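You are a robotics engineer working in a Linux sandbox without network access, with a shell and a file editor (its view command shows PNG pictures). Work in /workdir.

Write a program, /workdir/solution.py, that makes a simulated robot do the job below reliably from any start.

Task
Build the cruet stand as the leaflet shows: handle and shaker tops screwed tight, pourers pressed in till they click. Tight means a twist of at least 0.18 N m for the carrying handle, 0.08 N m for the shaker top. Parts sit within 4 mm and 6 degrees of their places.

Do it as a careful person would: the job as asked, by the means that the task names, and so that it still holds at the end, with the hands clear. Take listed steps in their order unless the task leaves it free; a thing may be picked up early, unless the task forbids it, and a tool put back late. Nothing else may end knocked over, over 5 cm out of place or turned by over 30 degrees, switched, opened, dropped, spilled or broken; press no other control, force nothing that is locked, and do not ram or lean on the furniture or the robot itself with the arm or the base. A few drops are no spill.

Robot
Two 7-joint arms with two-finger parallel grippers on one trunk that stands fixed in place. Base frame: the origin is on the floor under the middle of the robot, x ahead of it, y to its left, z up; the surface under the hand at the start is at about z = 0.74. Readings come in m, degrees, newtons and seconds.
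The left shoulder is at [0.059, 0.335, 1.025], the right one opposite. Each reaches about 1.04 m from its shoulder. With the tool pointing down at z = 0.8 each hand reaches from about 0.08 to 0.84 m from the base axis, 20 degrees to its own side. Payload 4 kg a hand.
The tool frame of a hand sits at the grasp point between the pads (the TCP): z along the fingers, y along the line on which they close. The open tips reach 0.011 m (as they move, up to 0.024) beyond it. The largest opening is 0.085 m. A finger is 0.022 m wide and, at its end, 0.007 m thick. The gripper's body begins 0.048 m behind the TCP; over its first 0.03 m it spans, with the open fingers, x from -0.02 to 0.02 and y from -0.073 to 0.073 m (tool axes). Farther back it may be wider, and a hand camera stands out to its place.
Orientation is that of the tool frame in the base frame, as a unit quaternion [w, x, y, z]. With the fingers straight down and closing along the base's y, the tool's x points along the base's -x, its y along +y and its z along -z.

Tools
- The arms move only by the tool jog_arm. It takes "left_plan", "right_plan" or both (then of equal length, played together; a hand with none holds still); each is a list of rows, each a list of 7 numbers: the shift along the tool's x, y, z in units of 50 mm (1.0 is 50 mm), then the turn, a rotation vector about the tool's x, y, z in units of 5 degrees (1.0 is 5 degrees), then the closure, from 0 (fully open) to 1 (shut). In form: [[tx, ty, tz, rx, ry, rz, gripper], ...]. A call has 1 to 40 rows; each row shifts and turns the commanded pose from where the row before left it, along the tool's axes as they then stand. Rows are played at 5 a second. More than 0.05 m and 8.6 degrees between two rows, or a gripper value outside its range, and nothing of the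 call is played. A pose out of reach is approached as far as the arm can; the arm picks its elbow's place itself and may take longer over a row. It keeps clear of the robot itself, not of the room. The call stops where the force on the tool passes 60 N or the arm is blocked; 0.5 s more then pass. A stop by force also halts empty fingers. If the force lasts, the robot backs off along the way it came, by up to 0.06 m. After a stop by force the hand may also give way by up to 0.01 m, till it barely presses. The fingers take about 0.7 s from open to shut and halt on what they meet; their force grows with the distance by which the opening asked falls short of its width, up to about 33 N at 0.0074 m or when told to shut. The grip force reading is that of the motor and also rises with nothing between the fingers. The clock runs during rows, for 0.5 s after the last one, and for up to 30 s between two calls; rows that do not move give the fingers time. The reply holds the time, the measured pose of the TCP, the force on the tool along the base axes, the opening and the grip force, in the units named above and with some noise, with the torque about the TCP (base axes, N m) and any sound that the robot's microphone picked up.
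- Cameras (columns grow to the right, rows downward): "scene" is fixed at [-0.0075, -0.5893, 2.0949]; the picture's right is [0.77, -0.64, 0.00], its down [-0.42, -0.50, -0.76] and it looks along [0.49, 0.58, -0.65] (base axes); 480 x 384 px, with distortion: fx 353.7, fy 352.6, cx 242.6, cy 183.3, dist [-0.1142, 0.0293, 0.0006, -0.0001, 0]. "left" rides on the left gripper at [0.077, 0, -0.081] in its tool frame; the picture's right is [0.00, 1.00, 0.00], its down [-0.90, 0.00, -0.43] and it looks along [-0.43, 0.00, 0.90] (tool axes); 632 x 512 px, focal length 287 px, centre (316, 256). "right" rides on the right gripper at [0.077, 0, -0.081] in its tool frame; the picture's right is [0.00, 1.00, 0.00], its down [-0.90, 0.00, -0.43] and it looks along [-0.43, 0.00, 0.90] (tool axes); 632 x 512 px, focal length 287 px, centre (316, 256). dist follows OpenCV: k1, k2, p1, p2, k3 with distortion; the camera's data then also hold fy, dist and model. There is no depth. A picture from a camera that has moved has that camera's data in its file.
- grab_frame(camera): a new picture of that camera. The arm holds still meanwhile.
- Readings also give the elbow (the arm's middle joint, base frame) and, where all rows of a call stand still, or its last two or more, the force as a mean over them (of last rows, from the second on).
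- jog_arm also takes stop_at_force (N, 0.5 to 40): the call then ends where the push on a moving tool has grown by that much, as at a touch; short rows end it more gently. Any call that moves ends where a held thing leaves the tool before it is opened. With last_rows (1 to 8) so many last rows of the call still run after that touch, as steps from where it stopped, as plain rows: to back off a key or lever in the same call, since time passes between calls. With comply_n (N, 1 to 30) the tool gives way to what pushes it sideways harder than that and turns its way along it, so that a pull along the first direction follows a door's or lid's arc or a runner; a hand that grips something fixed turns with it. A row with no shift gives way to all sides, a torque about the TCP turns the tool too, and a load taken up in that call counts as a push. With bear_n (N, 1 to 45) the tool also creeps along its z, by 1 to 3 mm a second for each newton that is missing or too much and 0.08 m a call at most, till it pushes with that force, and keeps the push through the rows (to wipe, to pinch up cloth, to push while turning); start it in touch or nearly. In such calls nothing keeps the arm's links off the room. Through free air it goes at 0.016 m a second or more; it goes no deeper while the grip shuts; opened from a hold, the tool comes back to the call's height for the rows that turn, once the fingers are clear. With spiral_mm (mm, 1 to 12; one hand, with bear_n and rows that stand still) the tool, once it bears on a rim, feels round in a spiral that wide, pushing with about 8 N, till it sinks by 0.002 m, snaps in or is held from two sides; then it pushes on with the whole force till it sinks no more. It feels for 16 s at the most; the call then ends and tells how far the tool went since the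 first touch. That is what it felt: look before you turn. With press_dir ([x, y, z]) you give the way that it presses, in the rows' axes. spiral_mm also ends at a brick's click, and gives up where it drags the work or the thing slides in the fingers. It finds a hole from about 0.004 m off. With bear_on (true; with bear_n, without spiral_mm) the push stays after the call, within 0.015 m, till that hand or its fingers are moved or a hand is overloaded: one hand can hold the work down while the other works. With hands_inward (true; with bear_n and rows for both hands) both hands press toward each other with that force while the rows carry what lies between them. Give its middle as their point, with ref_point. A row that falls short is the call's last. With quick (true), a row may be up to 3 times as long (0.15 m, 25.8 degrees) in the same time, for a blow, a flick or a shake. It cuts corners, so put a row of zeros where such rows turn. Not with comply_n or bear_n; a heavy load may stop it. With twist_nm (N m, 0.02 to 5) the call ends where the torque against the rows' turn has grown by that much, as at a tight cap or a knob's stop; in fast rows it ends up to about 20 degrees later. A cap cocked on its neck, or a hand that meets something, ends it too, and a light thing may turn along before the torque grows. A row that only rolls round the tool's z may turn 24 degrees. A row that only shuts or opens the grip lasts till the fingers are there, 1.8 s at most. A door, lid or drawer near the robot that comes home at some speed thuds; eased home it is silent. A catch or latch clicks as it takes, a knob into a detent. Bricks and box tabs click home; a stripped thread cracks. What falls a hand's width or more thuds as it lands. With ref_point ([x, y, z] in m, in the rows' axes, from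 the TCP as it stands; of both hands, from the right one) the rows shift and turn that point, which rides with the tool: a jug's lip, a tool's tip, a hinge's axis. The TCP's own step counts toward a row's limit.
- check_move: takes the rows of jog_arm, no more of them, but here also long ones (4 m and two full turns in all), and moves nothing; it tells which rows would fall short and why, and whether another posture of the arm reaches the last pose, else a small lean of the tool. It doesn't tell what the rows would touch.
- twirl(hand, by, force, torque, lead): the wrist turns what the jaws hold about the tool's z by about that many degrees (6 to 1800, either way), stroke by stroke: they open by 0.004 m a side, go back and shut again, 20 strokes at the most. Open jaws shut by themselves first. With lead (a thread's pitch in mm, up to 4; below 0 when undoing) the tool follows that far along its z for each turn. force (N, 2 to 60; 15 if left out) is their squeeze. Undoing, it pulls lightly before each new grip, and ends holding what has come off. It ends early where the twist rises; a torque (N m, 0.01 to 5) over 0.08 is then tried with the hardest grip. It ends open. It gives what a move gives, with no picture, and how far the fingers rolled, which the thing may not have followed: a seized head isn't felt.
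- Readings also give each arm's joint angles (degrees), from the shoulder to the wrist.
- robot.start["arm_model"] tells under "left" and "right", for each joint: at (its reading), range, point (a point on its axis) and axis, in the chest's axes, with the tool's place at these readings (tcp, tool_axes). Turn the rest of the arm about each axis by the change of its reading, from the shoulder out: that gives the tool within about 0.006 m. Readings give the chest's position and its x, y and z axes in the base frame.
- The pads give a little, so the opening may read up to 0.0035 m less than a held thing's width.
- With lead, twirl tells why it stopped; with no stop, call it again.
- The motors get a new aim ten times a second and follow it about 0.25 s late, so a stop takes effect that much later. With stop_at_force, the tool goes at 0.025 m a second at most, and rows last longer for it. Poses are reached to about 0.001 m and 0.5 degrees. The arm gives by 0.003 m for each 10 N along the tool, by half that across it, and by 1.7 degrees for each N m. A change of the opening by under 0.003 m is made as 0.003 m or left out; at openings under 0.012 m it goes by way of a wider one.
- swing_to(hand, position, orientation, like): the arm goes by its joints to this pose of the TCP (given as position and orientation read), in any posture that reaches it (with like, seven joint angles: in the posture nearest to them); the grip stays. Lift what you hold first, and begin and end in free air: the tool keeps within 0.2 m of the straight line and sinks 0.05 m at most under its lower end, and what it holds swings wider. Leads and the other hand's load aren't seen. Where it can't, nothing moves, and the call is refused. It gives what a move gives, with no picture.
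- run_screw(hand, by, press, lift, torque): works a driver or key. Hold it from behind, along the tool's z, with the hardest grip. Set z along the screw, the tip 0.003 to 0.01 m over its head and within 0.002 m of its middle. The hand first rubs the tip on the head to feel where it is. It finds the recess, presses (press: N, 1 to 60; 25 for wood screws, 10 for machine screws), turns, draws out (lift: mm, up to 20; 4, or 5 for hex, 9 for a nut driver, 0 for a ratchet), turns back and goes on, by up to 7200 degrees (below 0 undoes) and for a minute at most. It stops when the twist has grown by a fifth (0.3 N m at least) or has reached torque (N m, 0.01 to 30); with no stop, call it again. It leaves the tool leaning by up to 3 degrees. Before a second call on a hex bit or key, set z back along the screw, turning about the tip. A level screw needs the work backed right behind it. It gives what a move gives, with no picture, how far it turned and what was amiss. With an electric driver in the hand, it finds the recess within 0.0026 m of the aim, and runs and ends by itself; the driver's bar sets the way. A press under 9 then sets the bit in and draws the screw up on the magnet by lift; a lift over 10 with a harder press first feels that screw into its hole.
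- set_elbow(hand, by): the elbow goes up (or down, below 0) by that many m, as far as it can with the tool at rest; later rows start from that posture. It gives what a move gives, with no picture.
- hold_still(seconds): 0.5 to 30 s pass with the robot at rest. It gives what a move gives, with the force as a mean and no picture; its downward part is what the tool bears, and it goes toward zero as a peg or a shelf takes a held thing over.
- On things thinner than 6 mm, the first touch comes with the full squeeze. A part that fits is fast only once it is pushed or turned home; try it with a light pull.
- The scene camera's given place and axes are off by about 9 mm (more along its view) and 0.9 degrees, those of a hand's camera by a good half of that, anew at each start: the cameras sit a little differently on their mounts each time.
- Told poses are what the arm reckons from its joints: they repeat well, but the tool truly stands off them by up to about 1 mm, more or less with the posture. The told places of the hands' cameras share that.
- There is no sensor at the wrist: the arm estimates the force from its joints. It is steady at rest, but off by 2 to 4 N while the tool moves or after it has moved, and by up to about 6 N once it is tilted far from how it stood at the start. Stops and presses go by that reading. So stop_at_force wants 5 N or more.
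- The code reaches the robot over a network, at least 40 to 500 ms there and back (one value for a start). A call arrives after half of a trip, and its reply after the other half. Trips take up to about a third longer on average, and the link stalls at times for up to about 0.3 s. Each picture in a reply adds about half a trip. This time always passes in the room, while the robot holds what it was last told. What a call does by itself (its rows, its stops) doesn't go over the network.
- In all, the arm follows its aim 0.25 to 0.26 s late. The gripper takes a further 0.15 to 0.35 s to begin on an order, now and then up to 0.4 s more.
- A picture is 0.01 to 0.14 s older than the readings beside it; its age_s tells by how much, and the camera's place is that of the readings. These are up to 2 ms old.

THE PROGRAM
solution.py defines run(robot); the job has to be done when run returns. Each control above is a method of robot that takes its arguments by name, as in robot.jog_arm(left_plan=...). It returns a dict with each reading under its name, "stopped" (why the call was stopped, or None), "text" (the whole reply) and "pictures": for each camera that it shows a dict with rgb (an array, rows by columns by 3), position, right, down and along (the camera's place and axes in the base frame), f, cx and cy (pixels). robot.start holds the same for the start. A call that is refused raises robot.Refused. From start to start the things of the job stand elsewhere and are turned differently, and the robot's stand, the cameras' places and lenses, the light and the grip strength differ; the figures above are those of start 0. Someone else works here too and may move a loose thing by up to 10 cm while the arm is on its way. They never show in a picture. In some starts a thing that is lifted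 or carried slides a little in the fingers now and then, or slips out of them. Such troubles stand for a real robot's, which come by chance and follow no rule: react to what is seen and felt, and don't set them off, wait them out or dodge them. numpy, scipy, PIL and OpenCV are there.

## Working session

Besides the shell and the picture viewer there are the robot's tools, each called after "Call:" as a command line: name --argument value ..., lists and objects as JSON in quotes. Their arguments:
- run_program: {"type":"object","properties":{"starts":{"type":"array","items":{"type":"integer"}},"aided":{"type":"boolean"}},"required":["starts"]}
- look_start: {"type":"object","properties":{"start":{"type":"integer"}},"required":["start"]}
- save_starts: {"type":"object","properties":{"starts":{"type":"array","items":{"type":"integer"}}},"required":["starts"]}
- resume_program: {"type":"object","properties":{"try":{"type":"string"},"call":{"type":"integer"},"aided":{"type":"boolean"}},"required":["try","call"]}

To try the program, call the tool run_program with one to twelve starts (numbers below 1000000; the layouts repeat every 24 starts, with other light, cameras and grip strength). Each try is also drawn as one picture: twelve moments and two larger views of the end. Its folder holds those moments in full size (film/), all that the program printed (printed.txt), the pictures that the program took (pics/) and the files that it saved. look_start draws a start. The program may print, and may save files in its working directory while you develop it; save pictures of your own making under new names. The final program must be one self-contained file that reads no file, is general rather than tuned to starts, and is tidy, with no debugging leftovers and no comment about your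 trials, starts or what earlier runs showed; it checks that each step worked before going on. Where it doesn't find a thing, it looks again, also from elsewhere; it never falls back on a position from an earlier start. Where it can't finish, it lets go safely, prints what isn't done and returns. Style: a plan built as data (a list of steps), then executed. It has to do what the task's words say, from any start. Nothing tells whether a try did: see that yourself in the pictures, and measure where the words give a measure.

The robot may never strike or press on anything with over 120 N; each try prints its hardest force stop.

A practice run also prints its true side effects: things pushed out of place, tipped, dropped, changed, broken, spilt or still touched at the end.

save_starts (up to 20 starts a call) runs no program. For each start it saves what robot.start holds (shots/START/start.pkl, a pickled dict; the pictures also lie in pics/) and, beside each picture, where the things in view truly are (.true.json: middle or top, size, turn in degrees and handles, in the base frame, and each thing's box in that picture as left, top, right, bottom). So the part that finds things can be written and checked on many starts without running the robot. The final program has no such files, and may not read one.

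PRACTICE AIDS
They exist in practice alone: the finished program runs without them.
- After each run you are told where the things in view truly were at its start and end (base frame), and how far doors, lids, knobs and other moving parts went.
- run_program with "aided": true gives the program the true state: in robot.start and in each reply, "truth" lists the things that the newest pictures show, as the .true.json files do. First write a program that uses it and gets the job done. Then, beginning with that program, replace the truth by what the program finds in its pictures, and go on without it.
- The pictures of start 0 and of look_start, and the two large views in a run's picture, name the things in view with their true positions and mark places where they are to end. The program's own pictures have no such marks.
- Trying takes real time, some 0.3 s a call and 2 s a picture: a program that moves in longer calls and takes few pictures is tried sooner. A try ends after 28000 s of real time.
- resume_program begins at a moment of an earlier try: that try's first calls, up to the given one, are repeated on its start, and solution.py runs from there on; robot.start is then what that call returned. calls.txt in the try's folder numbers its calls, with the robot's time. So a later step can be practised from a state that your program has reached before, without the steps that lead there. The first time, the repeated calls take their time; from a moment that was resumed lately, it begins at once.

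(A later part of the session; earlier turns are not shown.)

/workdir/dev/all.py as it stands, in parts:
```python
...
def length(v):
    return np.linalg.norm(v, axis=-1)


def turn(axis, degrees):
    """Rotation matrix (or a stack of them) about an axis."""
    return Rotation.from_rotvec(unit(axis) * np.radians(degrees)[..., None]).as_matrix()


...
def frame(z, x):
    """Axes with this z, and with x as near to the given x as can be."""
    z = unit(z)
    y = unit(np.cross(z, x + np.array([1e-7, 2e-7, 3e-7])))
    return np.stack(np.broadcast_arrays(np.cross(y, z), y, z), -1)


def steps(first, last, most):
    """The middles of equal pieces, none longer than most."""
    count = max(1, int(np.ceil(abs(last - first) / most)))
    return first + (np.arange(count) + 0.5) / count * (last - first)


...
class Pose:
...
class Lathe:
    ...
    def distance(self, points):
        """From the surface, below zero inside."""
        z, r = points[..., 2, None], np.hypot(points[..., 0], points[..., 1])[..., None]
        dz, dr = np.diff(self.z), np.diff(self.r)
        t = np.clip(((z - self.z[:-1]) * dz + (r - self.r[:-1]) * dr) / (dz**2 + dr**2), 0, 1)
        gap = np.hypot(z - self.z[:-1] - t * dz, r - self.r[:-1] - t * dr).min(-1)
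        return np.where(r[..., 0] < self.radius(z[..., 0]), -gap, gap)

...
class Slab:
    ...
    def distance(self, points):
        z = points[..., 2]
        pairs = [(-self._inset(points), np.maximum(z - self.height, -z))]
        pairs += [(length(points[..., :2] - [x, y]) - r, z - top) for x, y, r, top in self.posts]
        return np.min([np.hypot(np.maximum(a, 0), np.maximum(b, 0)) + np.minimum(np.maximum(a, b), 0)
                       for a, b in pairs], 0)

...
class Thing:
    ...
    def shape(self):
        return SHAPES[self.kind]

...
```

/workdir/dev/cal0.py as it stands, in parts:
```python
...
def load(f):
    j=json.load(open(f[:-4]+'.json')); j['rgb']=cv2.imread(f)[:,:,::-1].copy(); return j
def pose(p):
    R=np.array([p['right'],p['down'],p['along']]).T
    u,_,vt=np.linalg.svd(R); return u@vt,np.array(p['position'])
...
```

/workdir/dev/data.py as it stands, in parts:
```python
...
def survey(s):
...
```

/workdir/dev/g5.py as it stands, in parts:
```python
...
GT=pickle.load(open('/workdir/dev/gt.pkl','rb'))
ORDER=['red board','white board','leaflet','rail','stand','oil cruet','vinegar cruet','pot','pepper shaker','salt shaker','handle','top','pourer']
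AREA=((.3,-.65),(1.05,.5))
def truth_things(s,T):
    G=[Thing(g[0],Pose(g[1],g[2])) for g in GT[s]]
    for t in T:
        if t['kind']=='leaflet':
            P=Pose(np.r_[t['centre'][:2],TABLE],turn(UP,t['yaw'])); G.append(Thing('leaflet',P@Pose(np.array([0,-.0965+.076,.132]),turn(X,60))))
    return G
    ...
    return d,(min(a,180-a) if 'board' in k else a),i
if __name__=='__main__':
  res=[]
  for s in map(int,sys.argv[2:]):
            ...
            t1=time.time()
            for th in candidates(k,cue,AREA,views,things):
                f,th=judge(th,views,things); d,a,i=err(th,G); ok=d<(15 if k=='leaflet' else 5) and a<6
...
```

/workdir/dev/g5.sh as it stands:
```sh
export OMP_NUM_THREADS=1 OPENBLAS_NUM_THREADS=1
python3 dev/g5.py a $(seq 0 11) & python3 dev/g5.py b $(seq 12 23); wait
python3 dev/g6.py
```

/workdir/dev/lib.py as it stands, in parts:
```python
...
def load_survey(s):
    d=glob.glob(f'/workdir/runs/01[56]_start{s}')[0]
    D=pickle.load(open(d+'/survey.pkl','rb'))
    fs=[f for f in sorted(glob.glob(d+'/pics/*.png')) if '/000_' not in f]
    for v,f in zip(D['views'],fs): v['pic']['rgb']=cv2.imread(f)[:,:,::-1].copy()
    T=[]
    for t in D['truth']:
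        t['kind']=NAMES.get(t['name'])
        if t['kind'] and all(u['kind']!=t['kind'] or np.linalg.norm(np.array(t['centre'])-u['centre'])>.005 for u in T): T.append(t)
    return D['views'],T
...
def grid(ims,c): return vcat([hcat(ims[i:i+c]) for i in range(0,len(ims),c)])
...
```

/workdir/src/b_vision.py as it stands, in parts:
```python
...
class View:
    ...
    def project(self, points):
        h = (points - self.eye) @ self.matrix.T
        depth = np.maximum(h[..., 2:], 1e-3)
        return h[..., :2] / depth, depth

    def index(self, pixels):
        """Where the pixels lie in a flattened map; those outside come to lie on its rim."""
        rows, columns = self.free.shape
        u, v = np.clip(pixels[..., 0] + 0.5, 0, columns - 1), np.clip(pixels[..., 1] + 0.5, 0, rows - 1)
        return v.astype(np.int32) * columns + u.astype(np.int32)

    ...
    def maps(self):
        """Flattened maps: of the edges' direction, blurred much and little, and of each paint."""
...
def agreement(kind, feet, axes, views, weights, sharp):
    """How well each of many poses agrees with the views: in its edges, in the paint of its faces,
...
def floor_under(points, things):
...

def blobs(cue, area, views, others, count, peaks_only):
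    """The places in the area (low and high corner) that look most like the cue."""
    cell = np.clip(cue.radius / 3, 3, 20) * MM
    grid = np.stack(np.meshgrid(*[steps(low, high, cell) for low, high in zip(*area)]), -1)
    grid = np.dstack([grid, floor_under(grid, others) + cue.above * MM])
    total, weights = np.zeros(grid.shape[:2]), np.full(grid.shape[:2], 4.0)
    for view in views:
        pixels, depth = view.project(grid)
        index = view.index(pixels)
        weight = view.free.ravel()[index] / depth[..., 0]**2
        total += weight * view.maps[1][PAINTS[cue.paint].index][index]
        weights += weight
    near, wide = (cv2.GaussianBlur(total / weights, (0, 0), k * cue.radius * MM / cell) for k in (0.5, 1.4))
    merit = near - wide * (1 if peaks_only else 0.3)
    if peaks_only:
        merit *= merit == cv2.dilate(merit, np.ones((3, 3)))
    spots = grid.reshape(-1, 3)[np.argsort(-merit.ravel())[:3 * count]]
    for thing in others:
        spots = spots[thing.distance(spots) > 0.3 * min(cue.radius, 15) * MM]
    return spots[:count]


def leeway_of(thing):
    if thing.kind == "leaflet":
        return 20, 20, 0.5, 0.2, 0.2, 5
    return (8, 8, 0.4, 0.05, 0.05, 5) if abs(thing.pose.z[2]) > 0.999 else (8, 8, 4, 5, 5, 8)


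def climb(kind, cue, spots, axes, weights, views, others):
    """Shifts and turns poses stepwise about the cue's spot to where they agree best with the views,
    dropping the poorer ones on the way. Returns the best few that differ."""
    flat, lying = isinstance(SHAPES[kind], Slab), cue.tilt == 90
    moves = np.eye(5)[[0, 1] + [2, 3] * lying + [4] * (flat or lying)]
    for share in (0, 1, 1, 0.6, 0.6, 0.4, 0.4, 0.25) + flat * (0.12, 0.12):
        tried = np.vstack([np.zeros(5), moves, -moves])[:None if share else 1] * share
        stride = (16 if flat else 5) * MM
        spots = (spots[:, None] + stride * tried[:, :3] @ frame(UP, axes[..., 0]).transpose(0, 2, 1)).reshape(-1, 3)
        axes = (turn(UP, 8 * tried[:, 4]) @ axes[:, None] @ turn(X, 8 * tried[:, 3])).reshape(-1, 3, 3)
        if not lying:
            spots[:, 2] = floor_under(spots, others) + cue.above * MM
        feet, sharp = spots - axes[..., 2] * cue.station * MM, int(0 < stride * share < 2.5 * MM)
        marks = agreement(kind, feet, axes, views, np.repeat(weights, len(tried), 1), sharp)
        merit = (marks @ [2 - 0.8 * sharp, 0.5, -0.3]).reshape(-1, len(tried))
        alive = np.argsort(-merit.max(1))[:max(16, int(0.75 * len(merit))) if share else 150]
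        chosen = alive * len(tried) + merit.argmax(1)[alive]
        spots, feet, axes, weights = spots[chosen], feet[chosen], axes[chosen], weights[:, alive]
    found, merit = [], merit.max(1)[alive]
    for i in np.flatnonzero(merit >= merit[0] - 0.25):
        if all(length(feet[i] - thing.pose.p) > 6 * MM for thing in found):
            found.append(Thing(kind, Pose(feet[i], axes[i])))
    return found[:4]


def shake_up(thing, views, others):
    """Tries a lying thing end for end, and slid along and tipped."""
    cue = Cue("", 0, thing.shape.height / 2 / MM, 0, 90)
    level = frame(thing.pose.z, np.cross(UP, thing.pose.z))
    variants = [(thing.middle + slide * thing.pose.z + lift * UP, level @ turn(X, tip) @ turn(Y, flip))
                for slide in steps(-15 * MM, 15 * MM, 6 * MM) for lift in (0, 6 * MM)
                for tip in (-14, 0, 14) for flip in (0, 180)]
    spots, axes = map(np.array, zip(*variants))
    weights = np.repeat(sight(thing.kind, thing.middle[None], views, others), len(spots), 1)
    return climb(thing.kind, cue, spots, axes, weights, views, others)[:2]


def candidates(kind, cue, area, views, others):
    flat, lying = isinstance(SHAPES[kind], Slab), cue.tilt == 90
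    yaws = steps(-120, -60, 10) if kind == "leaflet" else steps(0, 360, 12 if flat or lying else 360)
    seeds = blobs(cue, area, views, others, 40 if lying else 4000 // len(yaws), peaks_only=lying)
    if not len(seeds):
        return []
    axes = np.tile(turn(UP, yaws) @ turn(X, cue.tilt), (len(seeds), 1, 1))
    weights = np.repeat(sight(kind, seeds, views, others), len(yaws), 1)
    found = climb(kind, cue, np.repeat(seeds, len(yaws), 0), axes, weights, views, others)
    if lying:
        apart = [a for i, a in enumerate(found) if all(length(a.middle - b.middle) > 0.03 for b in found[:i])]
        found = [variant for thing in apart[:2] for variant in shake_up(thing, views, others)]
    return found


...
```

```bash
cd /workdir; cat dev/base.py dev/kin.py dev/g6.py; cat solution.py; ls runs | tr '\n' ' '
```

```text
import numpy as np, cv2, pickle, json
from scipy.spatial.transform import Rotation as Rot
np.set_printoptions(precision=4,suppress=True,linewidth=200)
CAM=np.array([0.077,0,-0.081])
def unit(v):
    v=np.asarray(v,float); return v/np.linalg.norm(v)
def q2R(q): return Rot.from_quat([q[1],q[2],q[3],q[0]]).as_matrix()
def R2q(R):
    x,y,z,w=Rot.from_matrix(R).as_quat(); return [float(w),float(x),float(y),float(z)]
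def Rz(a): return Rot.from_euler('z',a,degrees=True).as_matrix()
def Ry(a): return Rot.from_euler('y',a,degrees=True).as_matrix()
def Rx(a): return Rot.from_euler('x',a,degrees=True).as_matrix()
DOWN=np.diag([-1.,1,-1])
def down(yaw=0,pitch=0): return Rz(yaw)@Ry(-pitch)@DOWN
class Arm:
    def __init__(s,robot,side):
        s.r=robot; s.side=side; s.last=robot.start
        s.p=np.array(robot.start[side+'_position']); s.R=q2R(robot.start[side+'_orientation']); s.g=0.
    def rows(s,p,R,g=None,step=0.045,turn=8.,n=None):
        g=s.g if g is None else g
        rv=Rot.from_matrix(s.R.T@R).as_rotvec()
        if n is None: n=int(max(1,np.ceil(np.linalg.norm(p-s.p)/step),np.ceil(np.degrees(np.linalg.norm(rv))/turn)))
        out=[];Rc=s.R.copy();d=(p-s.p)/n
        for i in range(n):
            out.append([*(Rc.T@d/0.05),*(np.degrees(rv)/n/5),g]); Rc=Rc@Rot.from_rotvec(rv/n).as_matrix()
        s.p=np.array(p,float);s.R=R.copy();s.g=g
        return [[float(x) for x in r] for r in out]
    def go(s,p=None,R=None,g=None,step=0.045,turn=8.,n=None,wait=0,**kw):
        p=s.p if p is None else np.array(p,float); R=s.R if R is None else R
        rows=s.rows(p,R,g,step,turn,n)+[[0,0,0,0,0,0,s.g]]*wait
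        for i in range(0,len(rows),40):
            s.last=s.r.jog_arm(**{s.side+'_plan':rows[i:i+40]},**kw)
            if s.last['stopped']: s.sync(); break
        return s.last
    def sync(s):
        s.p=np.array(s.last[s.side+'_position']); s.R=q2R(s.last[s.side+'_orientation'])
    def snap(s,name=None):
        o=s.r.grab_frame(camera=s.side)
        if name: pickle.dump(o,open(name+'.pkl','wb'))
        return o
class Kin:
    def __init__(self, start, side):
        m = start["arm_model"][side]
        self.zero = np.radians(m["at"])
        self.low, self.high = np.radians(m["range"]).T
        chest, axes = np.array(start["chest position"]), np.array(start["chest axes"]).T
        self.points = np.array(m["point"]) @ axes.T + chest
        self.axes = np.array([unit(axes @ a) for a in m["axis"]])
        self.tcp = axes @ m["tcp"] + chest
        self.tool = Rot.from_matrix(axes @ np.array(m["tool_axes"]).T).as_matrix()
        self.skews = [np.cross(np.eye(3), a) for a in self.axes]
        self.home = self.zero.copy()
    def forward(self, q):
        R, t = np.eye(3), np.zeros(3)
        points, axes = np.empty((7, 3)), np.empty((7, 3))
        for i, (K, angle) in enumerate(zip(self.skews, q - self.zero)):
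            points[i], axes[i] = R @ self.points[i] + t, R @ self.axes[i]
            R = R @ (np.eye(3) + np.sin(angle) * K + (1 - np.cos(angle)) * K @ K)
            t = points[i] - R @ self.points[i]
        return R @ self.tcp + t, R @ self.tool, points, axes
    def solve(self, p, R, q, pull=0.3, rounds=60):
        q = q.copy()
        for k in range(rounds):
            here, turn, points, axes = self.forward(q)
            err = np.r_[p - here, 0.3 * cv2.Rodrigues(R @ turn.T)[0].ravel()]
            J = np.vstack([np.cross(axes, here - points).T, 0.3 * axes.T])
            inv = J.T @ np.linalg.inv(J @ J.T + 2e-4 * np.eye(6))
            soft = np.clip(q, self.low + 0.5, self.high - 0.5) - q
            wish = 2*soft - np.array([0, 0, 0.5, 0, 0.2, 0, 0]) * q
            step = inv @ err + pull * (k < rounds - 10) * (wish - inv @ (J @ wish))
            q = np.clip(q + step / max(1, np.abs(step).max() / 0.4), self.low, self.high)
            if np.abs(step).max() < 1e-3: break
        return q, np.linalg.norm(err)
    def posture(self, p, R):
        best=None
        for roll in (-2.1,0,2.1):
            seed=self.zero.copy(); seed[[2,4]]=0; seed[6]=roll
            d=p-self.points[1]; seed[0]=np.arctan2(d[1],d[0])*self.axes[0][2]*self.flip()
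            q,e=self.solve(p,R,seed)
            m=np.minimum(q-self.low,self.high-q).min()
            if e<1e-3 and (best is None or m>best[0]): best=(m,q)
    def flip(self): return 1
class Hand(Arm):
    def __init__(s,robot,side):
        super().__init__(robot,side); s.k=Kin(robot.start,side)
    def swing(s,p,R):
        p=np.array(p,float)
        q=s.k.posture(p,R)
        if q is None: print('no ik',p); return None
        t=s.last['time_s']
        try: s.last=s.r.swing_to(hand=s.side,position=[float(x) for x in p],orientation=R2q(R),like=[float(x) for x in np.degrees(q)])
        except s.r.Refused as e: print('refused',e); return None
        s.p=p;s.R=R
        print(s.side,'swing',p,np.degrees(q).round(),s.last[s.side+'_joint angles'],np.array(s.last[s.side+'_position'])-p,s.last['stopped'],round(s.last['time_s']-t,1))
        return s.last
    def look(s,target,dist,yaw,elev):
        R=down(yaw,elev-25.5)
        c=np.array(target)-R@np.array([-0.43,0,0.903])*dist
        if s.swing(c-R@CAM,R): return s.snap()
import pickle,numpy as np
np.set_printoptions(precision=2,suppress=True,linewidth=200)
r=pickle.load(open('/tmp/resa.pkl','rb'))+pickle.load(open('/tmp/resb.pkl','rb'))
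W=np.array([1.2,.5,-.3,1.0])
for k,c in dict.fromkeys(x[1:3] for x in r):
    a=np.array([x[3] for x in r if x[1:3]==(k,c) and x[4]]).reshape(-1,4); b=np.array([x[3] for x in r if x[1:3]==(k,c) and not x[4] and x[5]>15]).reshape(-1,4); n=np.array([x[3] for x in r if x[1:3]==(k,c) and not x[4] and x[5]<=15]).reshape(-1,4)
    print(f'{k:13s}',c,'T %2d'%len(a),np.median(a,0) if len(a) else '','%.2f/%.2f'%((a@W).min(),np.median(a@W)) if len(a) else '','F',b[np.argmax(b@W)] if len(b) else '','%.2f'%(b@W).max() if len(b) else '','near %.2f'%(n@W).max() if len(n) else '','t%.1f'%np.mean([x[8] for x in r if x[1:3]==(k,c)]))
import numpy as np, cv2, pickle, json
from scipy.spatial.transform import Rotation as Rot
np.set_printoptions(precision=4,suppress=True,linewidth=200)
CAM=np.array([0.077,0,-0.081])
def unit(v):
    v=np.asarray(v,float); return v/np.linalg.norm(v)
def q2R(q): return Rot.from_quat([q[1],q[2],q[3],q[0]]).as_matrix()
def R2q(R):
    x,y,z,w=Rot.from_matrix(R).as_quat(); return [float(w),float(x),float(y),float(z)]
def Rz(a): return Rot.from_euler('z',a,degrees=True).as_matrix()
def Ry(a): return Rot.from_euler('y',a,degrees=True).as_matrix()
def Rx(a): return Rot.from_euler('x',a,degrees=True).as_matrix()
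DOWN=np.diag([-1.,1,-1])
def down(yaw=0,pitch=0): return Rz(yaw)@Ry(-pitch)@DOWN
class Arm:
    def __init__(s,robot,side):
        s.r=robot; s.side=side; s.last=robot.start
        s.p=np.array(robot.start[side+'_position']); s.R=q2R(robot.start[side+'_orientation']); s.g=0.
    def rows(s,p,R,g=None,step=0.045,turn=8.,n=None):
        g=s.g if g is None else g
        rv=Rot.from_matrix(s.R.T@R).as_rotvec()
        if n is None: n=int(max(1,np.ceil(np.linalg.norm(p-s.p)/step),np.ceil(np.degrees(np.linalg.norm(rv))/turn)))
        out=[];Rc=s.R.copy();d=(p-s.p)/n
        for i in range(n):
            out.append([*(Rc.T@d/0.05),*(np.degrees(rv)/n/5),g]); Rc=Rc@Rot.from_rotvec(rv/n).as_matrix()
        s.p=np.array(p,float);s.R=R.copy();s.g=g
        return [[float(x) for x in r] for r in out]
    def go(s,p=None,R=None,g=None,step=0.045,turn=8.,n=None,wait=0,**kw):
        p=s.p if p is None else np.array(p,float); R=s.R if R is None else R
        rows=s.rows(p,R,g,step,turn,n)+[[0,0,0,0,0,0,s.g]]*wait
        for i in range(0,len(rows),40):
            s.last=s.r.jog_arm(**{s.side+'_plan':rows[i:i+40]},**kw)
            if s.last['stopped']: s.sync(); break
        return s.last
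    def sync(s):
        s.p=np.array(s.last[s.side+'_position']); s.R=q2R(s.last[s.side+'_orientation'])
    def snap(s,name=None):
        o=s.r.grab_frame(camera=s.side)
        if name: pickle.dump(o,open(name+'.pkl','wb'))
        return o
class Kin:
    def __init__(self, start, side):
        m = start["arm_model"][side]
        self.zero = np.radians(m["at"])
        self.low, self.high = np.radians(m["range"]).T
        chest, axes = np.array(start["chest position"]), np.array(start["chest axes"]).T
        self.points = np.array(m["point"]) @ axes.T + chest
        self.axes = np.array([unit(axes @ a) for a in m["axis"]])
        self.tcp = axes @ m["tcp"] + chest
        self.tool = Rot.from_matrix(axes @ np.array(m["tool_axes"]).T).as_matrix()
        self.skews = [np.cross(np.eye(3), a) for a in self.axes]
        self.home = self.zero.copy()
    def forward(self, q):
        R, t = np.eye(3), np.zeros(3)
        points, axes = np.empty((7, 3)), np.empty((7, 3))
        for i, (K, angle) in enumerate(zip(self.skews, q - self.zero)):
            points[i], axes[i] = R @ self.points[i] + t, R @ self.axes[i]
            R = R @ (np.eye(3) + np.sin(angle) * K + (1 - np.cos(angle)) * K @ K)
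            t = points[i] - R @ self.points[i]
        return R @ self.tcp + t, R @ self.tool, points, axes
    def solve(self, p, R, q, pull=0.3, rounds=60):
        q = q.copy()
        for k in range(rounds):
            here, turn, points, axes = self.forward(q)
            err = np.r_[p - here, 0.3 * cv2.Rodrigues(R @ turn.T)[0].ravel()]
            J = np.vstack([np.cross(axes, here - points).T, 0.3 * axes.T])
            inv = J.T @ np.linalg.inv(J @ J.T + 2e-4 * np.eye(6))
            soft = np.clip(q, self.low + 0.5, self.high - 0.5) - q
            wish = 2*soft - np.array([0, 0, 0.5, 0, 0.2, 0, 0]) * q
            step = inv @ err + pull * (k < rounds - 10) * (wish - inv @ (J @ wish))
            q = np.clip(q + step / max(1, np.abs(step).max() / 0.4), self.low, self.high)
            if np.abs(step).max() < 1e-3: break
        return q, np.linalg.norm(err)
    def posture(self, p, R):
        best=None
        for roll in (-2.1,0,2.1):
            seed=self.zero.copy(); seed[[2,4]]=0; seed[6]=roll
            d=p-self.points[1]; seed[0]=np.arctan2(d[1],d[0])*self.axes[0][2]*self.flip()
            q,e=self.solve(p,R,seed)
            m=np.minimum(q-self.low,self.high-q).min()
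            if e<1e-3 and (best is None or m>best[0]): best=(m,q)
    def flip(self): return 1
class Hand(Arm):
    def __init__(s,robot,side):
        super().__init__(robot,side); s.k=Kin(robot.start,side)
    def swing(s,p,R):
        p=np.array(p,float)
        q=s.k.posture(p,R)
        if q is None: print('no ik',p); return None
        t=s.last['time_s']
        try: s.last=s.r.swing_to(hand=s.side,position=[float(x) for x in p],orientation=R2q(R),like=[float(x) for x in np.degrees(q)])
        except s.r.Refused as e: print('refused',e); return None
        s.p=p;s.R=R
        print(s.side,'swing',p,np.degrees(q).round(),s.last[s.side+'_joint angles'],np.array(s.last[s.side+'_position'])-p,s.last['stopped'],round(s.last['time_s']-t,1))
        return s.last
    def look(s,target,dist,yaw,elev):
        R=down(yaw,elev-25.5)
        c=np.array(target)-R@np.array([-0.43,0,0.903])*dist
        if s.swing(c-R@CAM,R): return s.snap()
STD={'stopped','text','time_s','truth','pictures','chest position','chest axes'}
def say(tag,H,o=None):
    o=o or H.last; s=H.side
    ex={k:v for k,v in o.items() if k not in STD and not k.startswith(('left','right','stopped'))}
    print(tag,o['time_s'],o[s+'_position'],'F',o.get(s+'_mean force',o[s+'_force']),'T',o[s+'_wrist_torque'],'w',o[s+'_grip_width'],o[s+'_grasp_force'],'J7',o[s+'_joint angles'][6],'|',(o['stopped'] or '').split('): ')[-1][:70],ex or '')
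def truth(H,*names):
    o=H.snap(); T={}
    for t in o['truth']: T.setdefault(t['name'],[]).append(t)
    for n in names:
        for t in T.get(n,[]):
            if t['centre'][0]<.53: print('   ',n,t['centre'],t['yaw'],t['tilt'],t['foot_top_z'])
    return T
def G(w): return float(np.clip(1-w/0.085,0,1))
def tip(w): return 0.011+np.sqrt(0.0575**2-(w/2-0.0057)**2)-0.044
def quiet(H,p,R):
    import io,contextlib
    with contextlib.redirect_stdout(io.StringIO()): o=H.swing(p,R)
    if o is None: print('swing failed',p)
def grip(H,g): H.go(g=g); return H.last
def still(H,n,**kw):
    H.last=H.r.jog_arm(**{H.side+'_plan':[[0,0,0,0,0,0,H.g]]*n},**kw); H.sync(); return H.last
def t0(robot):
    T={}
    for t in robot.start['truth']: T.setdefault(t['name'],[]).append(t)
    return T
def hands(robot):
    st=robot.start
    if 'left_position' not in st or 'arm_model' not in st:
        o=robot.hold_still(seconds=0.5)
        robot.start.update({k:v for k,v in o.items() if k not in('truth','pictures')})
    return Hand(robot,'left'),Hand(robot,'right')
import time
VIEWS=[(0.45,0.28,1.03,5,0),(0.66,0.30,1.02,5,8),(0.60,0.08,1.02,10,5),(0.62,0.16,1.0,90,0),(0.66,0.38,1.0,90,0),(0.48,0.12,1.0,180,0),(0.58,0.06,1.0,270,0),(0.64,0.28,1.0,270,0)]
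def run(robot):
    L,R=hands(robot); D=[]
    truth0=list(robot.start['truth'])
    quiet(R,[.35,-.45,1.05],down(-60))
    for H,s in((L,1),(R,-1)):
        for x,y,z,yaw,pitch in VIEWS:
            quiet(H,[x,s*y,z],down(s*yaw,pitch)); o=H.snap()
            p=o['pictures'][H.side]; truth0+=o['truth']
            D.append(dict(side=H.side,pic={k:v for k,v in p.items() if k!='rgb'},read={k:v for k,v in H.last.items() if k.startswith(H.side)}))
        if s>0: quiet(H,[.35,.45,1.05],down(120))
    th={(t['name'],tuple(t['centre'])):t for t in truth0}
    pickle.dump(dict(views=D,truth=list(th.values())),open('survey.pkl','wb'))
003_start1 004_start16 005_start16 006_start23 007_start23 008_start23 009_start23 010_start23 011_start23 012_start23 013_start23 014_start1 014_start4 014_start5 014_start6 015_start0 015_start1 015_start10 015_start11 015_start2 015_start3 015_start4 015_start5 015_start6 015_start7 015_start8 015_start9 016_start12 016_start13 016_start14 016_start15 016_start16 016_start17 016_start18 016_start19 016_start20 016_start21 016_start22 016_start23 
```

View /workdir/start0/pics/000_left.png

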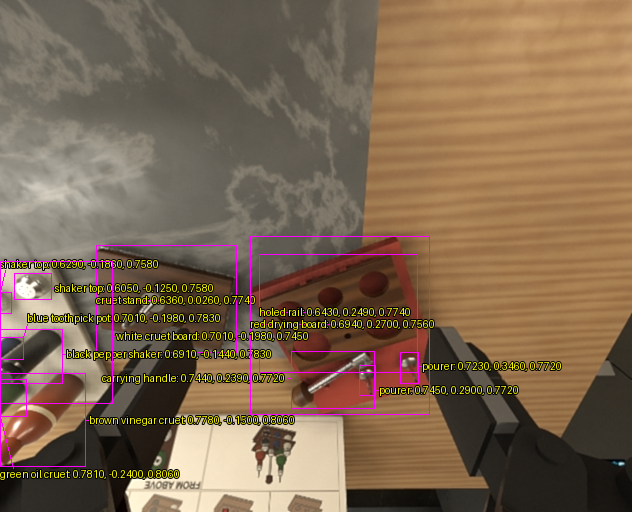

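```bash
cd /workdir; cat > dev/plan_view.py <<'E'
exec(open('/workdir/dev/g5.py').read().split("if __name__=='__main__':\n  res")[0])
COL={'red board':(90,90,200),'white board':(235,235,235),'leaflet':(200,200,160),'stand':(40,70,110),'rail':(40,80,130),'oil cruet':(0,150,0),'vinegar cruet':(0,80,190),'salt shaker':(255,150,255),'pepper shaker':(0,0,0),'pot':(255,60,0),'handle':(0,220,220),'pourer':(255,255,0),'top':(120,120,120)}
def px(P,k): return np.int32(np.c_[(0.55-P[:,1])*k,(1.02-P[:,0])*k])
def draw(G,extra=(),k=300,txt=''):
    im=np.full((int(.72*k),int(1.35*k),3),170,np.uint8)
    for g in sorted(G,key=lambda g:list(COL).index(g.kind)):
        P=g.pose@g.shape.around
        if isinstance(g.shape,Slab): cv2.fillConvexPoly(im,cv2.convexHull(px(P,k)),COL[g.kind])
        else:
            for q in px(P,k): cv2.circle(im,tuple(map(int,q)),0,COL[g.kind],-1)
        if g.kind in('stand','rail'): cv2.circle(im,tuple(map(int,px((g.pose@np.array([[0,.026,0]])),k)[0])),3,(255,255,255),-1)
    for t in extra:
        c=np.array(t['centre']); s=np.array(t['size'])/2
        P=Pose(c,turn(UP,t['yaw']))@np.array([(-s[0],-s[1],0),(s[0],-s[1],0),(s[0],s[1],0),(-s[0],s[1],0)])
        cv2.polylines(im,[px(P,k)],True,(0,0,255),1)
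    cv2.putText(im,txt,(2,12),0,.45,(0,0,0),1)
    return im
if __name__=='__main__':
  ims=[];names={};W={}
  for s in range(24):
    d=glob.glob(f'/workdir/runs/01[56]_start{s}')[0]; D=pickle.load(open(d+'/survey.pkl','rb')); T=[];E=[]
    for t in D['truth']:
        t['kind']=NAMES.get(t['name'])
        if t['kind']=='leaflet' and not T: T.append(t)
        if not t['kind'] and all(e['name']!=t['name'] for e in E): E.append(t); names.setdefault(t['name'],[]).append(t['centre']+t['size'])
    G=truth_things(s,T); W[s]=([(g.kind,g.pose.p,g.pose.R) for g in G],E)
    ims.append(draw(G,E,txt=str(s)))
  pickle.dump(W,open('dev/worlds.pkl','wb'))
  for n,a in names.items(): a=np.array(a); print(n,len(a),a.min(0),a.max(0))
  cv2.imwrite('v/layouts.png',grid(ims,4))
E
python3 dev/plan_view.py
```

```text
Traceback (most recent call last):
  File "/workdir/dev/plan_view.py", line 25, in <module>
    if not t['kind'] and all(e['name']!=t['name'] for e in E): E.append(t); names.setdefault(t['name'],[]).append(t['centre']+t['size'])
                                                                                                                              ~^^^^^^^^
KeyError: 'size'
```

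```bash
cd /workdir; python3 - <<'E'
import pickle
D=pickle.load(open('runs/015_start0/survey.pkl','rb'))
seen=set()
for t in D['truth']:
    if t['name'] not in seen and ('glass' in t['name'] or 'serv' in t['name'] or 'leaflet' in t['name'] or 'mat' in t['name']): print(t)
    seen.add(t['name'])
print(seen)
E
```

```text
{'name': 'cruet stand leaflet', 'centre': [0.957, 0.05, 0.873], 'size': [0.42, 0.193, 0.265], 'yaw': -91.0, 'tilt': 0, 'foot_top_z': [0.74, 1.005]}
{'name': 'glass holder', 'centre': [0.74, -0.547, 0.775], 'size': [0.092, 0.068, 0.05], 'yaw': -90.0, 'tilt': 0, 'foot_top_z': [0.75, 0.8]}
{'name': 'white serving board', 'centre': [0.715, -0.55, 0.745], 'size': [0.15, 0.31, 0.01], 'yaw': -90.0, 'tilt': 0, 'foot_top_z': [0.74, 0.75]}
{'carrying handle', 'blue saucer', 'green oil cruet', 'pourer', 'glass holder', 'black pepper shaker', 'blue toothpick pot', 'holed rail', 'red napkin', 'brown vinegar cruet', 'cruet stand', 'red drying board', 'white salt shaker', 'cruet stand leaflet', 'white cruet board', 'white serving board', 'shaker top'}
```

```bash
cd /workdir; python3 - <<'E'
import re
s=open('dev/plan_view.py').read()
s=s.replace("t['centre']+t['size']","t['centre']+t.setdefault('size',[t.get('diameter',.05)]*2+[t.get('height',0)])").replace("t['yaw']))@","t.get('yaw',0)))@")
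s=s.replace("E.append(t); names","E.append(t); (s==0) and print(t); names")
open('dev/plan_view.py','w').write(s)
E
python3 dev/plan_view.py
```

```text
{'name': 'blue saucer', 'centre': [0.62, -0.55, 0.758], 'size': [0.13, 0.13, 0.016], 'yaw': -90.0, 'tilt': 0, 'foot_top_z': [0.75, 0.766], 'kind': None}
{'name': 'red napkin', 'centre': [0.468, -0.727, 0.768], 'corners': [[0.482, -0.578, 0.749], [0.397, -0.718, 0.75], [0.466, -0.851, 0.741], [0.566, -0.678, 0.758]], 'top_z': 0.822, 'own_corners': [[0.447, -0.697, 0.741], [0.466, -0.851, 0.741], [0.564, -0.663, 0.767], [0.482, -0.578, 0.749]], 'lies_open': 0.21, 'kind': None}
{'name': 'glass holder', 'centre': [0.74, -0.547, 0.775], 'size': [0.092, 0.068, 0.05], 'yaw': -90.0, 'tilt': 0, 'foot_top_z': [0.75, 0.8], 'kind': None}
{'name': 'white serving board', 'centre': [0.715, -0.55, 0.745], 'size': [0.15, 0.31, 0.01], 'yaw': -90.0, 'tilt': 0, 'foot_top_z': [0.74, 0.75], 'kind': None}
blue saucer 24 [ 0.52  -0.7    0.758  0.13   0.13   0.016] [ 0.62  -0.5    0.758  0.13   0.13   0.016]
red napkin 11 [ 0.368 -0.777  0.768  0.05   0.05   0.   ] [ 0.468 -0.677  0.768  0.05   0.05   0.   ]
glass holder 24 [ 0.64  -0.697  0.775  0.092  0.068  0.05 ] [ 0.74  -0.497  0.775  0.092  0.068  0.05 ]
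white serving board 23 [ 0.615 -0.7    0.745  0.15   0.31   0.01 ] [ 0.715 -0.5    0.745  0.15   0.31   0.01 ]
cake box right lid wing 1 [0.681 0.343 0.566 0.05  0.05  0.   ] [0.681 0.343 0.566 0.05  0.05  0.   ]
cake box lid 1 [0.58  0.34  0.566 0.05  0.05  0.   ] [0.58  0.34  0.566 0.05  0.05  0.   ]
cake box 1 [0.58  0.113 0.566 0.173 0.183 0.003] [0.58  0.113 0.566 0.173 0.183 0.003]
tall coffee glass 18 [ 0.735 -0.72   0.806  0.059  0.056  0.112] [ 0.835 -0.52   0.806  0.059  0.056  0.112]
```

View /workdir/v/layouts.png

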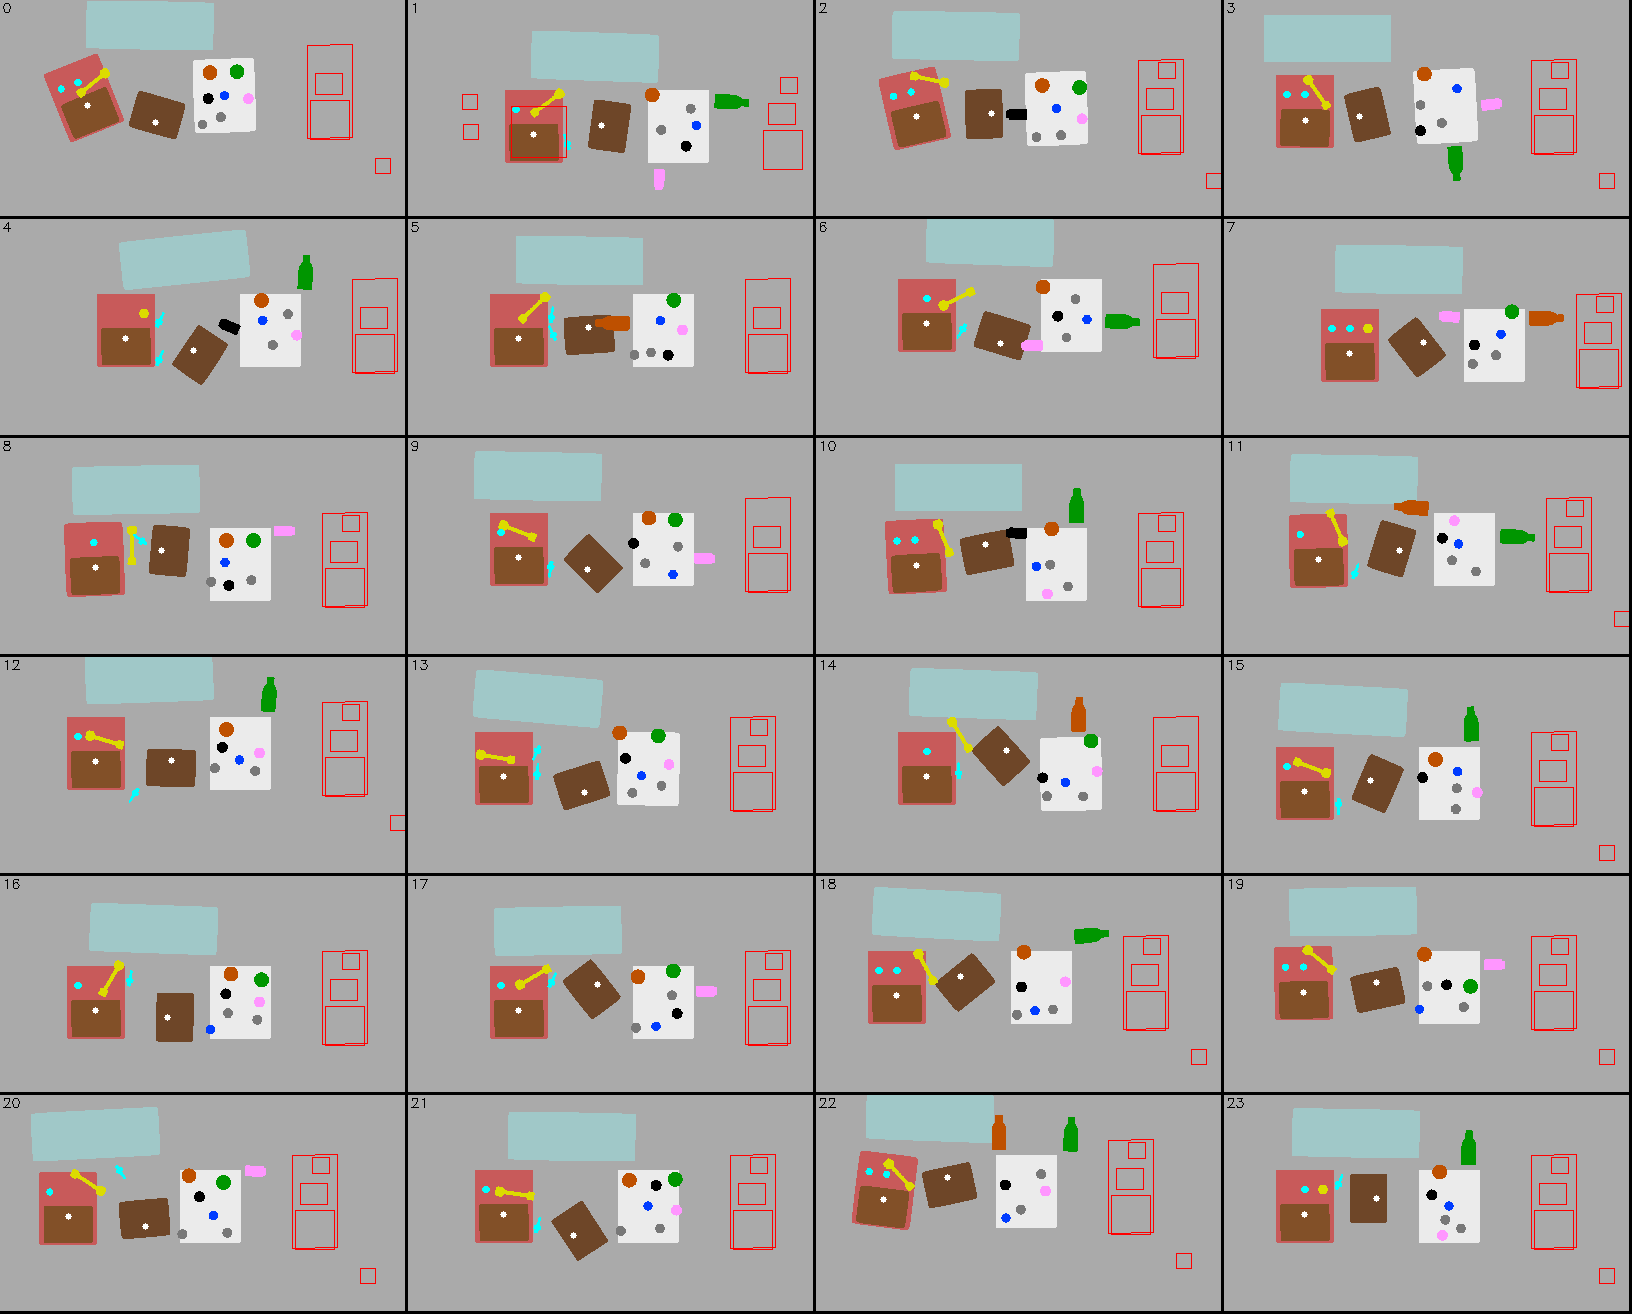

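```bash
cd /workdir; python3 - <<'E'
s=open('src/b_vision.py').read()
old=s[s.index('def blobs('):s.index('def leeway_of')]
new='''def blobs(cue, area, views, others, peaks, cells):
    """Places in the area (low and high corner) that look like the cue: so many that stand out most
    from what is round them, and so many of the most alike."""
    cell = np.clip(cue.radius / 3, 3, 20) * MM
    grid = np.stack(np.meshgrid(*[steps(low, high, cell) for low, high in zip(*area)]), -1)
    grid = np.dstack([grid, floor_under(grid, others) + cue.above * MM])
    total, weights = np.zeros(grid.shape[:2]), np.full(grid.shape[:2], 4.0)
    for view in views:
        pixels, depth = view.project(grid)
        index = view.index(pixels)
        weight = view.free.ravel()[index] / depth[..., 0]**2
        total += weight * view.maps[1][PAINTS[cue.paint].index][index]
        weights += weight
    near, wide = (cv2.GaussianBlur(total / weights, (0, 0), k * cue.radius * MM / cell) for k in (0.5, 1.4))
    contrast, found = near - wide, []
    for merit, count in ((contrast * (contrast == cv2.dilate(contrast, np.ones((3, 3)))), peaks),
                         (near - 0.3 * wide, cells)):
        spots = grid.reshape(-1, 3)[np.argsort(-merit.ravel())[:4 * count]]
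        for thing in others:
            spots = spots[thing.distance(spots) > 0.3 * min(cue.radius, 15) * MM]
        found.append(spots[:count])
    return np.vstack(found)


'''
s=s.replace(old,new)
old=s[s.index('def climb('):s.index('def shake_up')]
new='''def climb(kind, cue, spots, axes, weights, views, others):
    """Shifts and turns poses stepwise about the cue's spot to where they agree best with the views,
    dropping the poorer ones on the way. Returns the best few that differ."""
    flat, lying = isinstance(SHAPES[kind], Slab), cue.tilt == 90
    moves, stride = np.eye(5)[[0, 1] + [2, 3] * lying + [4] * (flat or lying)], (16 if flat else 5) * MM
    for share in (0, 1, 1, 0.6, 0.6, 0.4, 0.4, 0.25) + flat * (0.12, 0.12):
        tried = np.vstack([np.zeros(5), moves, -moves])[:None if share else 1] * share
        spots = (spots[:, None] + stride * tried[:, :3] @ frame(UP, axes[..., 0]).transpose(0, 2, 1)).reshape(-1, 3)
        axes = (turn(UP, 8 * tried[:, 4]) @ axes[:, None] @ turn(X, 8 * tried[:, 3])).reshape(-1, 3, 3)
        if not lying:
            spots[:, 2] = floor_under(spots, others) + cue.above * MM
        feet, sharp = spots - axes[..., 2] * cue.station * MM, int(0 < stride * share < 2.5 * MM)
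        marks = agreement(kind, feet, axes, views, np.repeat(weights, len(tried), 1), sharp)
        merit = (marks @ [2 - 0.8 * sharp, 0.5, -0.3]).reshape(-1, len(tried))
        chosen = (np.arange(len(merit)) * len(tried) + merit.argmax(1))[np.argsort(-merit.max(1))]
        bins = np.round(np.c_[spots[chosen, :2] / stride, 4 * axes[chosen, :2, 0]])
        unlike = np.sort(np.unique(bins, axis=0, return_index=True)[1])
        chosen = chosen[unlike[:max(20, int(0.75 * len(merit))) if share else 150]]
        spots, feet, axes, weights = spots[chosen], feet[chosen], axes[chosen], weights[:, chosen // len(tried)]
    found, merit = [], merit.ravel()[chosen]
    for i in np.flatnonzero(merit >= merit[0] - 0.3):
        if all(length(feet[i] - thing.pose.p) > 6 * MM for thing in found):
            found.append(Thing(kind, Pose(feet[i], axes[i])))
    return found


'''
s=s.replace(old,new)
s=s.replace("seeds = blobs(cue, area, views, others, 40 if lying else 4000 // len(yaws), peaks_only=lying)","seeds = blobs(cue, area, views, others, 0 if flat else 50, 0 if lying else 4000 // len(yaws))")
s=s.replace("for thing in apart[:2] for variant in shake_up(thing, views, others)]\n    return found","for thing in apart[:3] for variant in shake_up(thing, views, others)]\n    return found[:6]")
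open('src/b_vision.py','w').write(s)
s=open('dev/g5.py').read().replace("AREA=((.3,-.65),(1.05,.5))","AREA=((.3,-.65),(.96,.5))").replace("candidates(k,cue,AREA,","candidates(k,cue,AREA if k!='leaflet' else ((.6,-.4),(1.1,.5)),")
open('dev/g5.py','w').write(s)
E
time bash dev/g5.sh
```

```text
8 salt shaker MISSED [ 0.71  -0.399  0.756] lying []
red board     0 T 25 [0.53 0.48 0.01 0.56] 1.24/1.43 F [0.39 0.5  0.05 0.47] 1.17  t1.1
white board   0 T 24 [0.68 0.63 0.03 0.6 ] 1.53/1.71 F [0.4  0.65 0.04 0.42] 1.22  t0.5
leaflet       0 T 28 [0.66 0.46 0.02 0.65] 1.40/1.68 F [0.52 0.64 0.   0.61] 1.55  t0.6
rail          0 T 24 [0.66 0.67 0.06 0.69] 1.58/1.79 F    t0.7
rail          1 T  0   F [0.19 0.58 0.01 0.3 ] 0.82 near 1.06 t1.0
stand         0 T 24 [0.5  0.57 0.06 0.49] 1.16/1.35 F [0.24 0.56 0.19 0.33] 0.84  t0.7
oil cruet     0 T 13 [0.49 0.64 0.03 0.55] 1.19/1.42 F [0.13 0.54 0.   0.3 ] 0.73  t0.5
oil cruet     1 T 19 [0.47 0.56 0.   0.58] 1.23/1.39 F [0.47 0.57 0.12 0.45] 1.26 near 1.00 t0.5
vinegar cruet 0 T 19 [0.47 0.55 0.03 0.52] 1.19/1.36 F [0.15 0.42 0.06 0.28] 0.65 near 0.99 t0.6
vinegar cruet 1 T  8 [0.42 0.48 0.03 0.54] 1.11/1.26 F [0.33 0.62 0.23 0.38] 1.01 near 0.99 t0.7
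pot           0 T 24 [0.59 0.6  0.04 0.52] 1.28/1.50 F [0.51 0.06 0.06 0.48] 1.11  t0.5
pot           1 T  0   F [0.46 0.13 0.03 0.54] 1.14  t0.5
pepper shaker 0 T 21 [0.53 0.56 0.09 0.53] 1.27/1.40 F [0.43 0.12 0.04 0.54] 1.11  t0.6
pepper shaker 1 T  3 [0.34 0.59 0.36 0.55] 1.01/1.18 F [0.38 0.49 0.3  0.4 ] 1.01 near 1.18 t0.5
salt shaker   0 T 15 [0.41 0.56 0.44 0.48] 0.85/1.11 F [0.12 0.16 0.03 0.43] 0.64  t0.6
salt shaker   1 T 10 [0.54 0.77 0.08 0.59] 1.52/1.61 F [0.31 0.68 0.16 0.37] 1.04 near 1.53 t0.5
handle        0 T  3 [0.47 0.47 0.05 0.53] 1.18/1.34 F [0.21 0.41 0.22 0.26] 0.65  t0.8
handle        1 T 21 [0.41 0.57 0.04 0.5 ] 1.07/1.26 F [0.2  0.39 0.16 0.33] 0.72 near 1.03 t0.6
handle        2 T 21 [0.41 0.57 0.04 0.5 ] 1.07/1.26 F [0.27 0.45 0.22 0.35] 0.83 near 1.13 t0.6
top           0 T 50 [0.41 0.55 0.48 0.58] 0.77/1.19 F [0.18 0.57 0.41 0.36] 0.74 near 0.81 t0.7
top           1 T  0   F [0.23 0.37 0.21 0.4 ] 0.80 near 1.09 t0.8
top           2 T  0   F [0.43 0.41 0.05 0.47] 1.17 near 1.13 t0.6
pourer        0 T 29 [0.4  0.44 0.1  0.6 ] 1.09/1.27 F [0.18 0.26 0.28 0.41] 0.67 near 0.55 t0.8
pourer        1 T  0   F [0.16 0.61 0.12 0.45] 0.91 near 0.88 t0.8
pourer        2 T 18 [0.28 0.56 0.21 0.54] 1.01/1.09 F [0.23 0.41 0.17 0.4 ] 0.84 near 1.12 t0.6
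pourer        3 T 16 [0.28 0.57 0.21 0.54] 1.03/1.10 F [0.22 0.6  0.37 0.42] 0.88 near 1.05 t0.6
real	3m46.869s
user	7m26.171s
sys	0m1.071s
```

```bash
cd /workdir; python3 - <<'E'
exec(open('dev/lib.py').read())
f=sorted(glob.glob('shots/*/start.pkl'))[0]; st=pickle.load(open(f,'rb'))
print(f,[k for k in st]); 
for side in('left','right'):
    m=st['arm_model'][side]
    for k,v in m.items(): print(side,k,np.array(v).round(3).tolist())
print(np.array([pickle.load(open(f,'rb'))['chest position']+pickle.load(open(f,'rb'))['arm_model']['left']['point'][0] for f in sorted(glob.glob('shots/*/start.pkl'))[:6]]))
V,T=load_survey(0)
for v in V[::3]: print(v['side'],v['read'][v['side']+'_position'],v['read'][v['side']+'_joint angles'])
E
grep -rh "check_move" runs/*/calls.txt | head -3; tail -5 runs/013_start23/calls.txt | cut -c1-250
```

```text
shots/0/start.pkl ['stopped', 'text', 'time_s', 'left_position', 'left_orientation', 'left_force', 'left_wrist_torque', 'left_grip_width', 'left_grasp_force', 'left_joint angles', 'left_elbow', 'right_position', 'right_orientation', 'right_force', 'right_wrist_torque', 'right_grip_width', 'right_grasp_force', 'right_joint angles', 'right_elbow', 'chest position', 'chest axes', 'pictures', 'arm_model']
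left at [-12.51, 28.17, -41.15, 88.17, 18.9, 70.96, 148.32]
left range [[-175.0, 175.0], [-126.0, 126.0], [-175.0, 175.0], [2.0, 145.0], [-175.0, 175.0], [-117.0, 117.0], [-175.0, 175.0]]
left point [[0.06, 0.33, -0.128], [0.059, 0.335, 0.0], [0.154, 0.363, 0.186], [0.249, 0.379, 0.373], [0.414, 0.27, 0.307], [0.499, 0.218, 0.272], [0.498, 0.217, 0.105]]
left axis [[0.0, 0.0, -1.0], [-0.217, 0.976, 0.0], [0.461, 0.102, 0.882], [0.403, 0.861, -0.311], [0.805, -0.495, -0.327], [0.522, 0.853, -0.005], [-0.003, -0.004, -1.0]]
221 539.8 s jog_arm
222 543.1 s jog_arm
223 543.3 s grab_frame
224 545.1 s jog_arm
225 547.7 s jog_armTraceback (most recent call last):
  File "<stdin>", line 6, in <module>
numpy._core._exceptions._UFuncOutputCastingError: Cannot cast ufunc 'multiply' output from dtype('float64') to dtype('bool') with casting rule 'same_kind'
```

```bash
cd /workdir; python3 - <<'E'
exec(open('dev/lib.py').read())
f=sorted(glob.glob('shots/*/start.pkl'))[0]; st=pickle.load(open(f,'rb'))
for side in('left','right'):
    m=st['arm_model'][side]
    for k,v in m.items():
        if side=='right' or k not in('at','range','point','axis'): print(side,k,v if isinstance(v,bool) or np.array(v).dtype==bool else np.array(v).round(3).tolist())
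print(np.array([list(pickle.load(open(f,'rb'))['chest position'])+list(pickle.load(open(f,'rb'))['arm_model']['left']['point'][0]) for f in sorted(glob.glob('shots/*/start.pkl'))[:6]]))
V,T=load_survey(0)
for v in V[::3]: print(v['side'],v['read'][v['side']+'_position'],v['read'][v['side']+'_joint angles'])
E
grep -h -i -A12 "truly\|went" runs/013_start23/*.txt | cut -c1-200 | head -20; ls runs/013_start23
```

```text
left slides [False, False, False, False, False, False, False]
left tcp [0.498, 0.216, -0.037]
left tool_axes [[-1.0, -0.003, 0.003], [-0.003, 1.0, -0.004], [-0.003, -0.004, -1.0]]
right at [-26.93, 31.61, -65.74, 82.84, 28.78, 83.7, 141.39]
right range [[-175.0, 175.0], [-126.0, 126.0], [-175.0, 175.0], [2.0, 145.0], [-175.0, 175.0], [-117.0, 117.0], [-175.0, 175.0]]
right point [[0.06, -0.33, -0.128], [0.058, -0.335, 0.0], [0.153, -0.39, 0.179], [0.248, -0.436, 0.361], [0.407, -0.302, 0.342], [0.489, -0.236, 0.331], [0.489, -0.236, 0.163]]
right axis [[0.0, 0.0, 1.0], [0.453, 0.892, 0.0], [-0.467, 0.237, -0.852], [-0.506, 0.718, 0.478], [-0.777, -0.62, 0.108], [-0.623, 0.782, -0.001], [-0.002, -0.001, 1.0]]
right slides [False, False, False, False, False, False, False]
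right tcp [0.49, -0.236, 0.021]
right tool_axes [[-1.0, 0.001, -0.002], [0.001, 1.0, 0.001], [0.002, 0.001, -1.0]]
[[-0.0001  0.0001  1.025   0.06    0.33   -0.1284]
 [-0.0001  0.0001  1.0248  0.06    0.33   -0.1284]
 [-0.      0.0001  1.0247  0.06    0.33   -0.1284]
 [ 0.0001 -0.0001  1.025   0.06    0.33   -0.1284]
 [-0.      0.      1.0247  0.06    0.33   -0.1284]
 [-0.0001 -0.      1.0248  0.06    0.33   -0.1284]]
left [0.4499, 0.2803, 1.03] [-8.1, 14.0, -19.2, 94.3, 4.7, 72.5, 163.1]
left [0.6202, 0.1602, 1.0001] [16.7, 40.5, 0.2, 56.0, -0.2, 83.6, 73.5]
left [0.5793, 0.0596, 1.0002] [28.3, 40.6, 2.0, 55.8, -1.2, 83.9, -116.6]
right [0.6599, -0.3, 1.02] [-7.3, 37.9, -22.3, 60.5, 16.0, 76.4, 162.5]
right [0.6597, -0.3805, 0.9999] [-5.5, 43.2, -1.0, 50.8, 0.5, 85.9, 94.8]
right [0.6402, -0.2804, 1.0003] [5.4, 40.0, 1.5, 56.9, -1.1, 83.2, -94.3]
calls.txt
film
film.png
pics
printed.txt
solution.py
```

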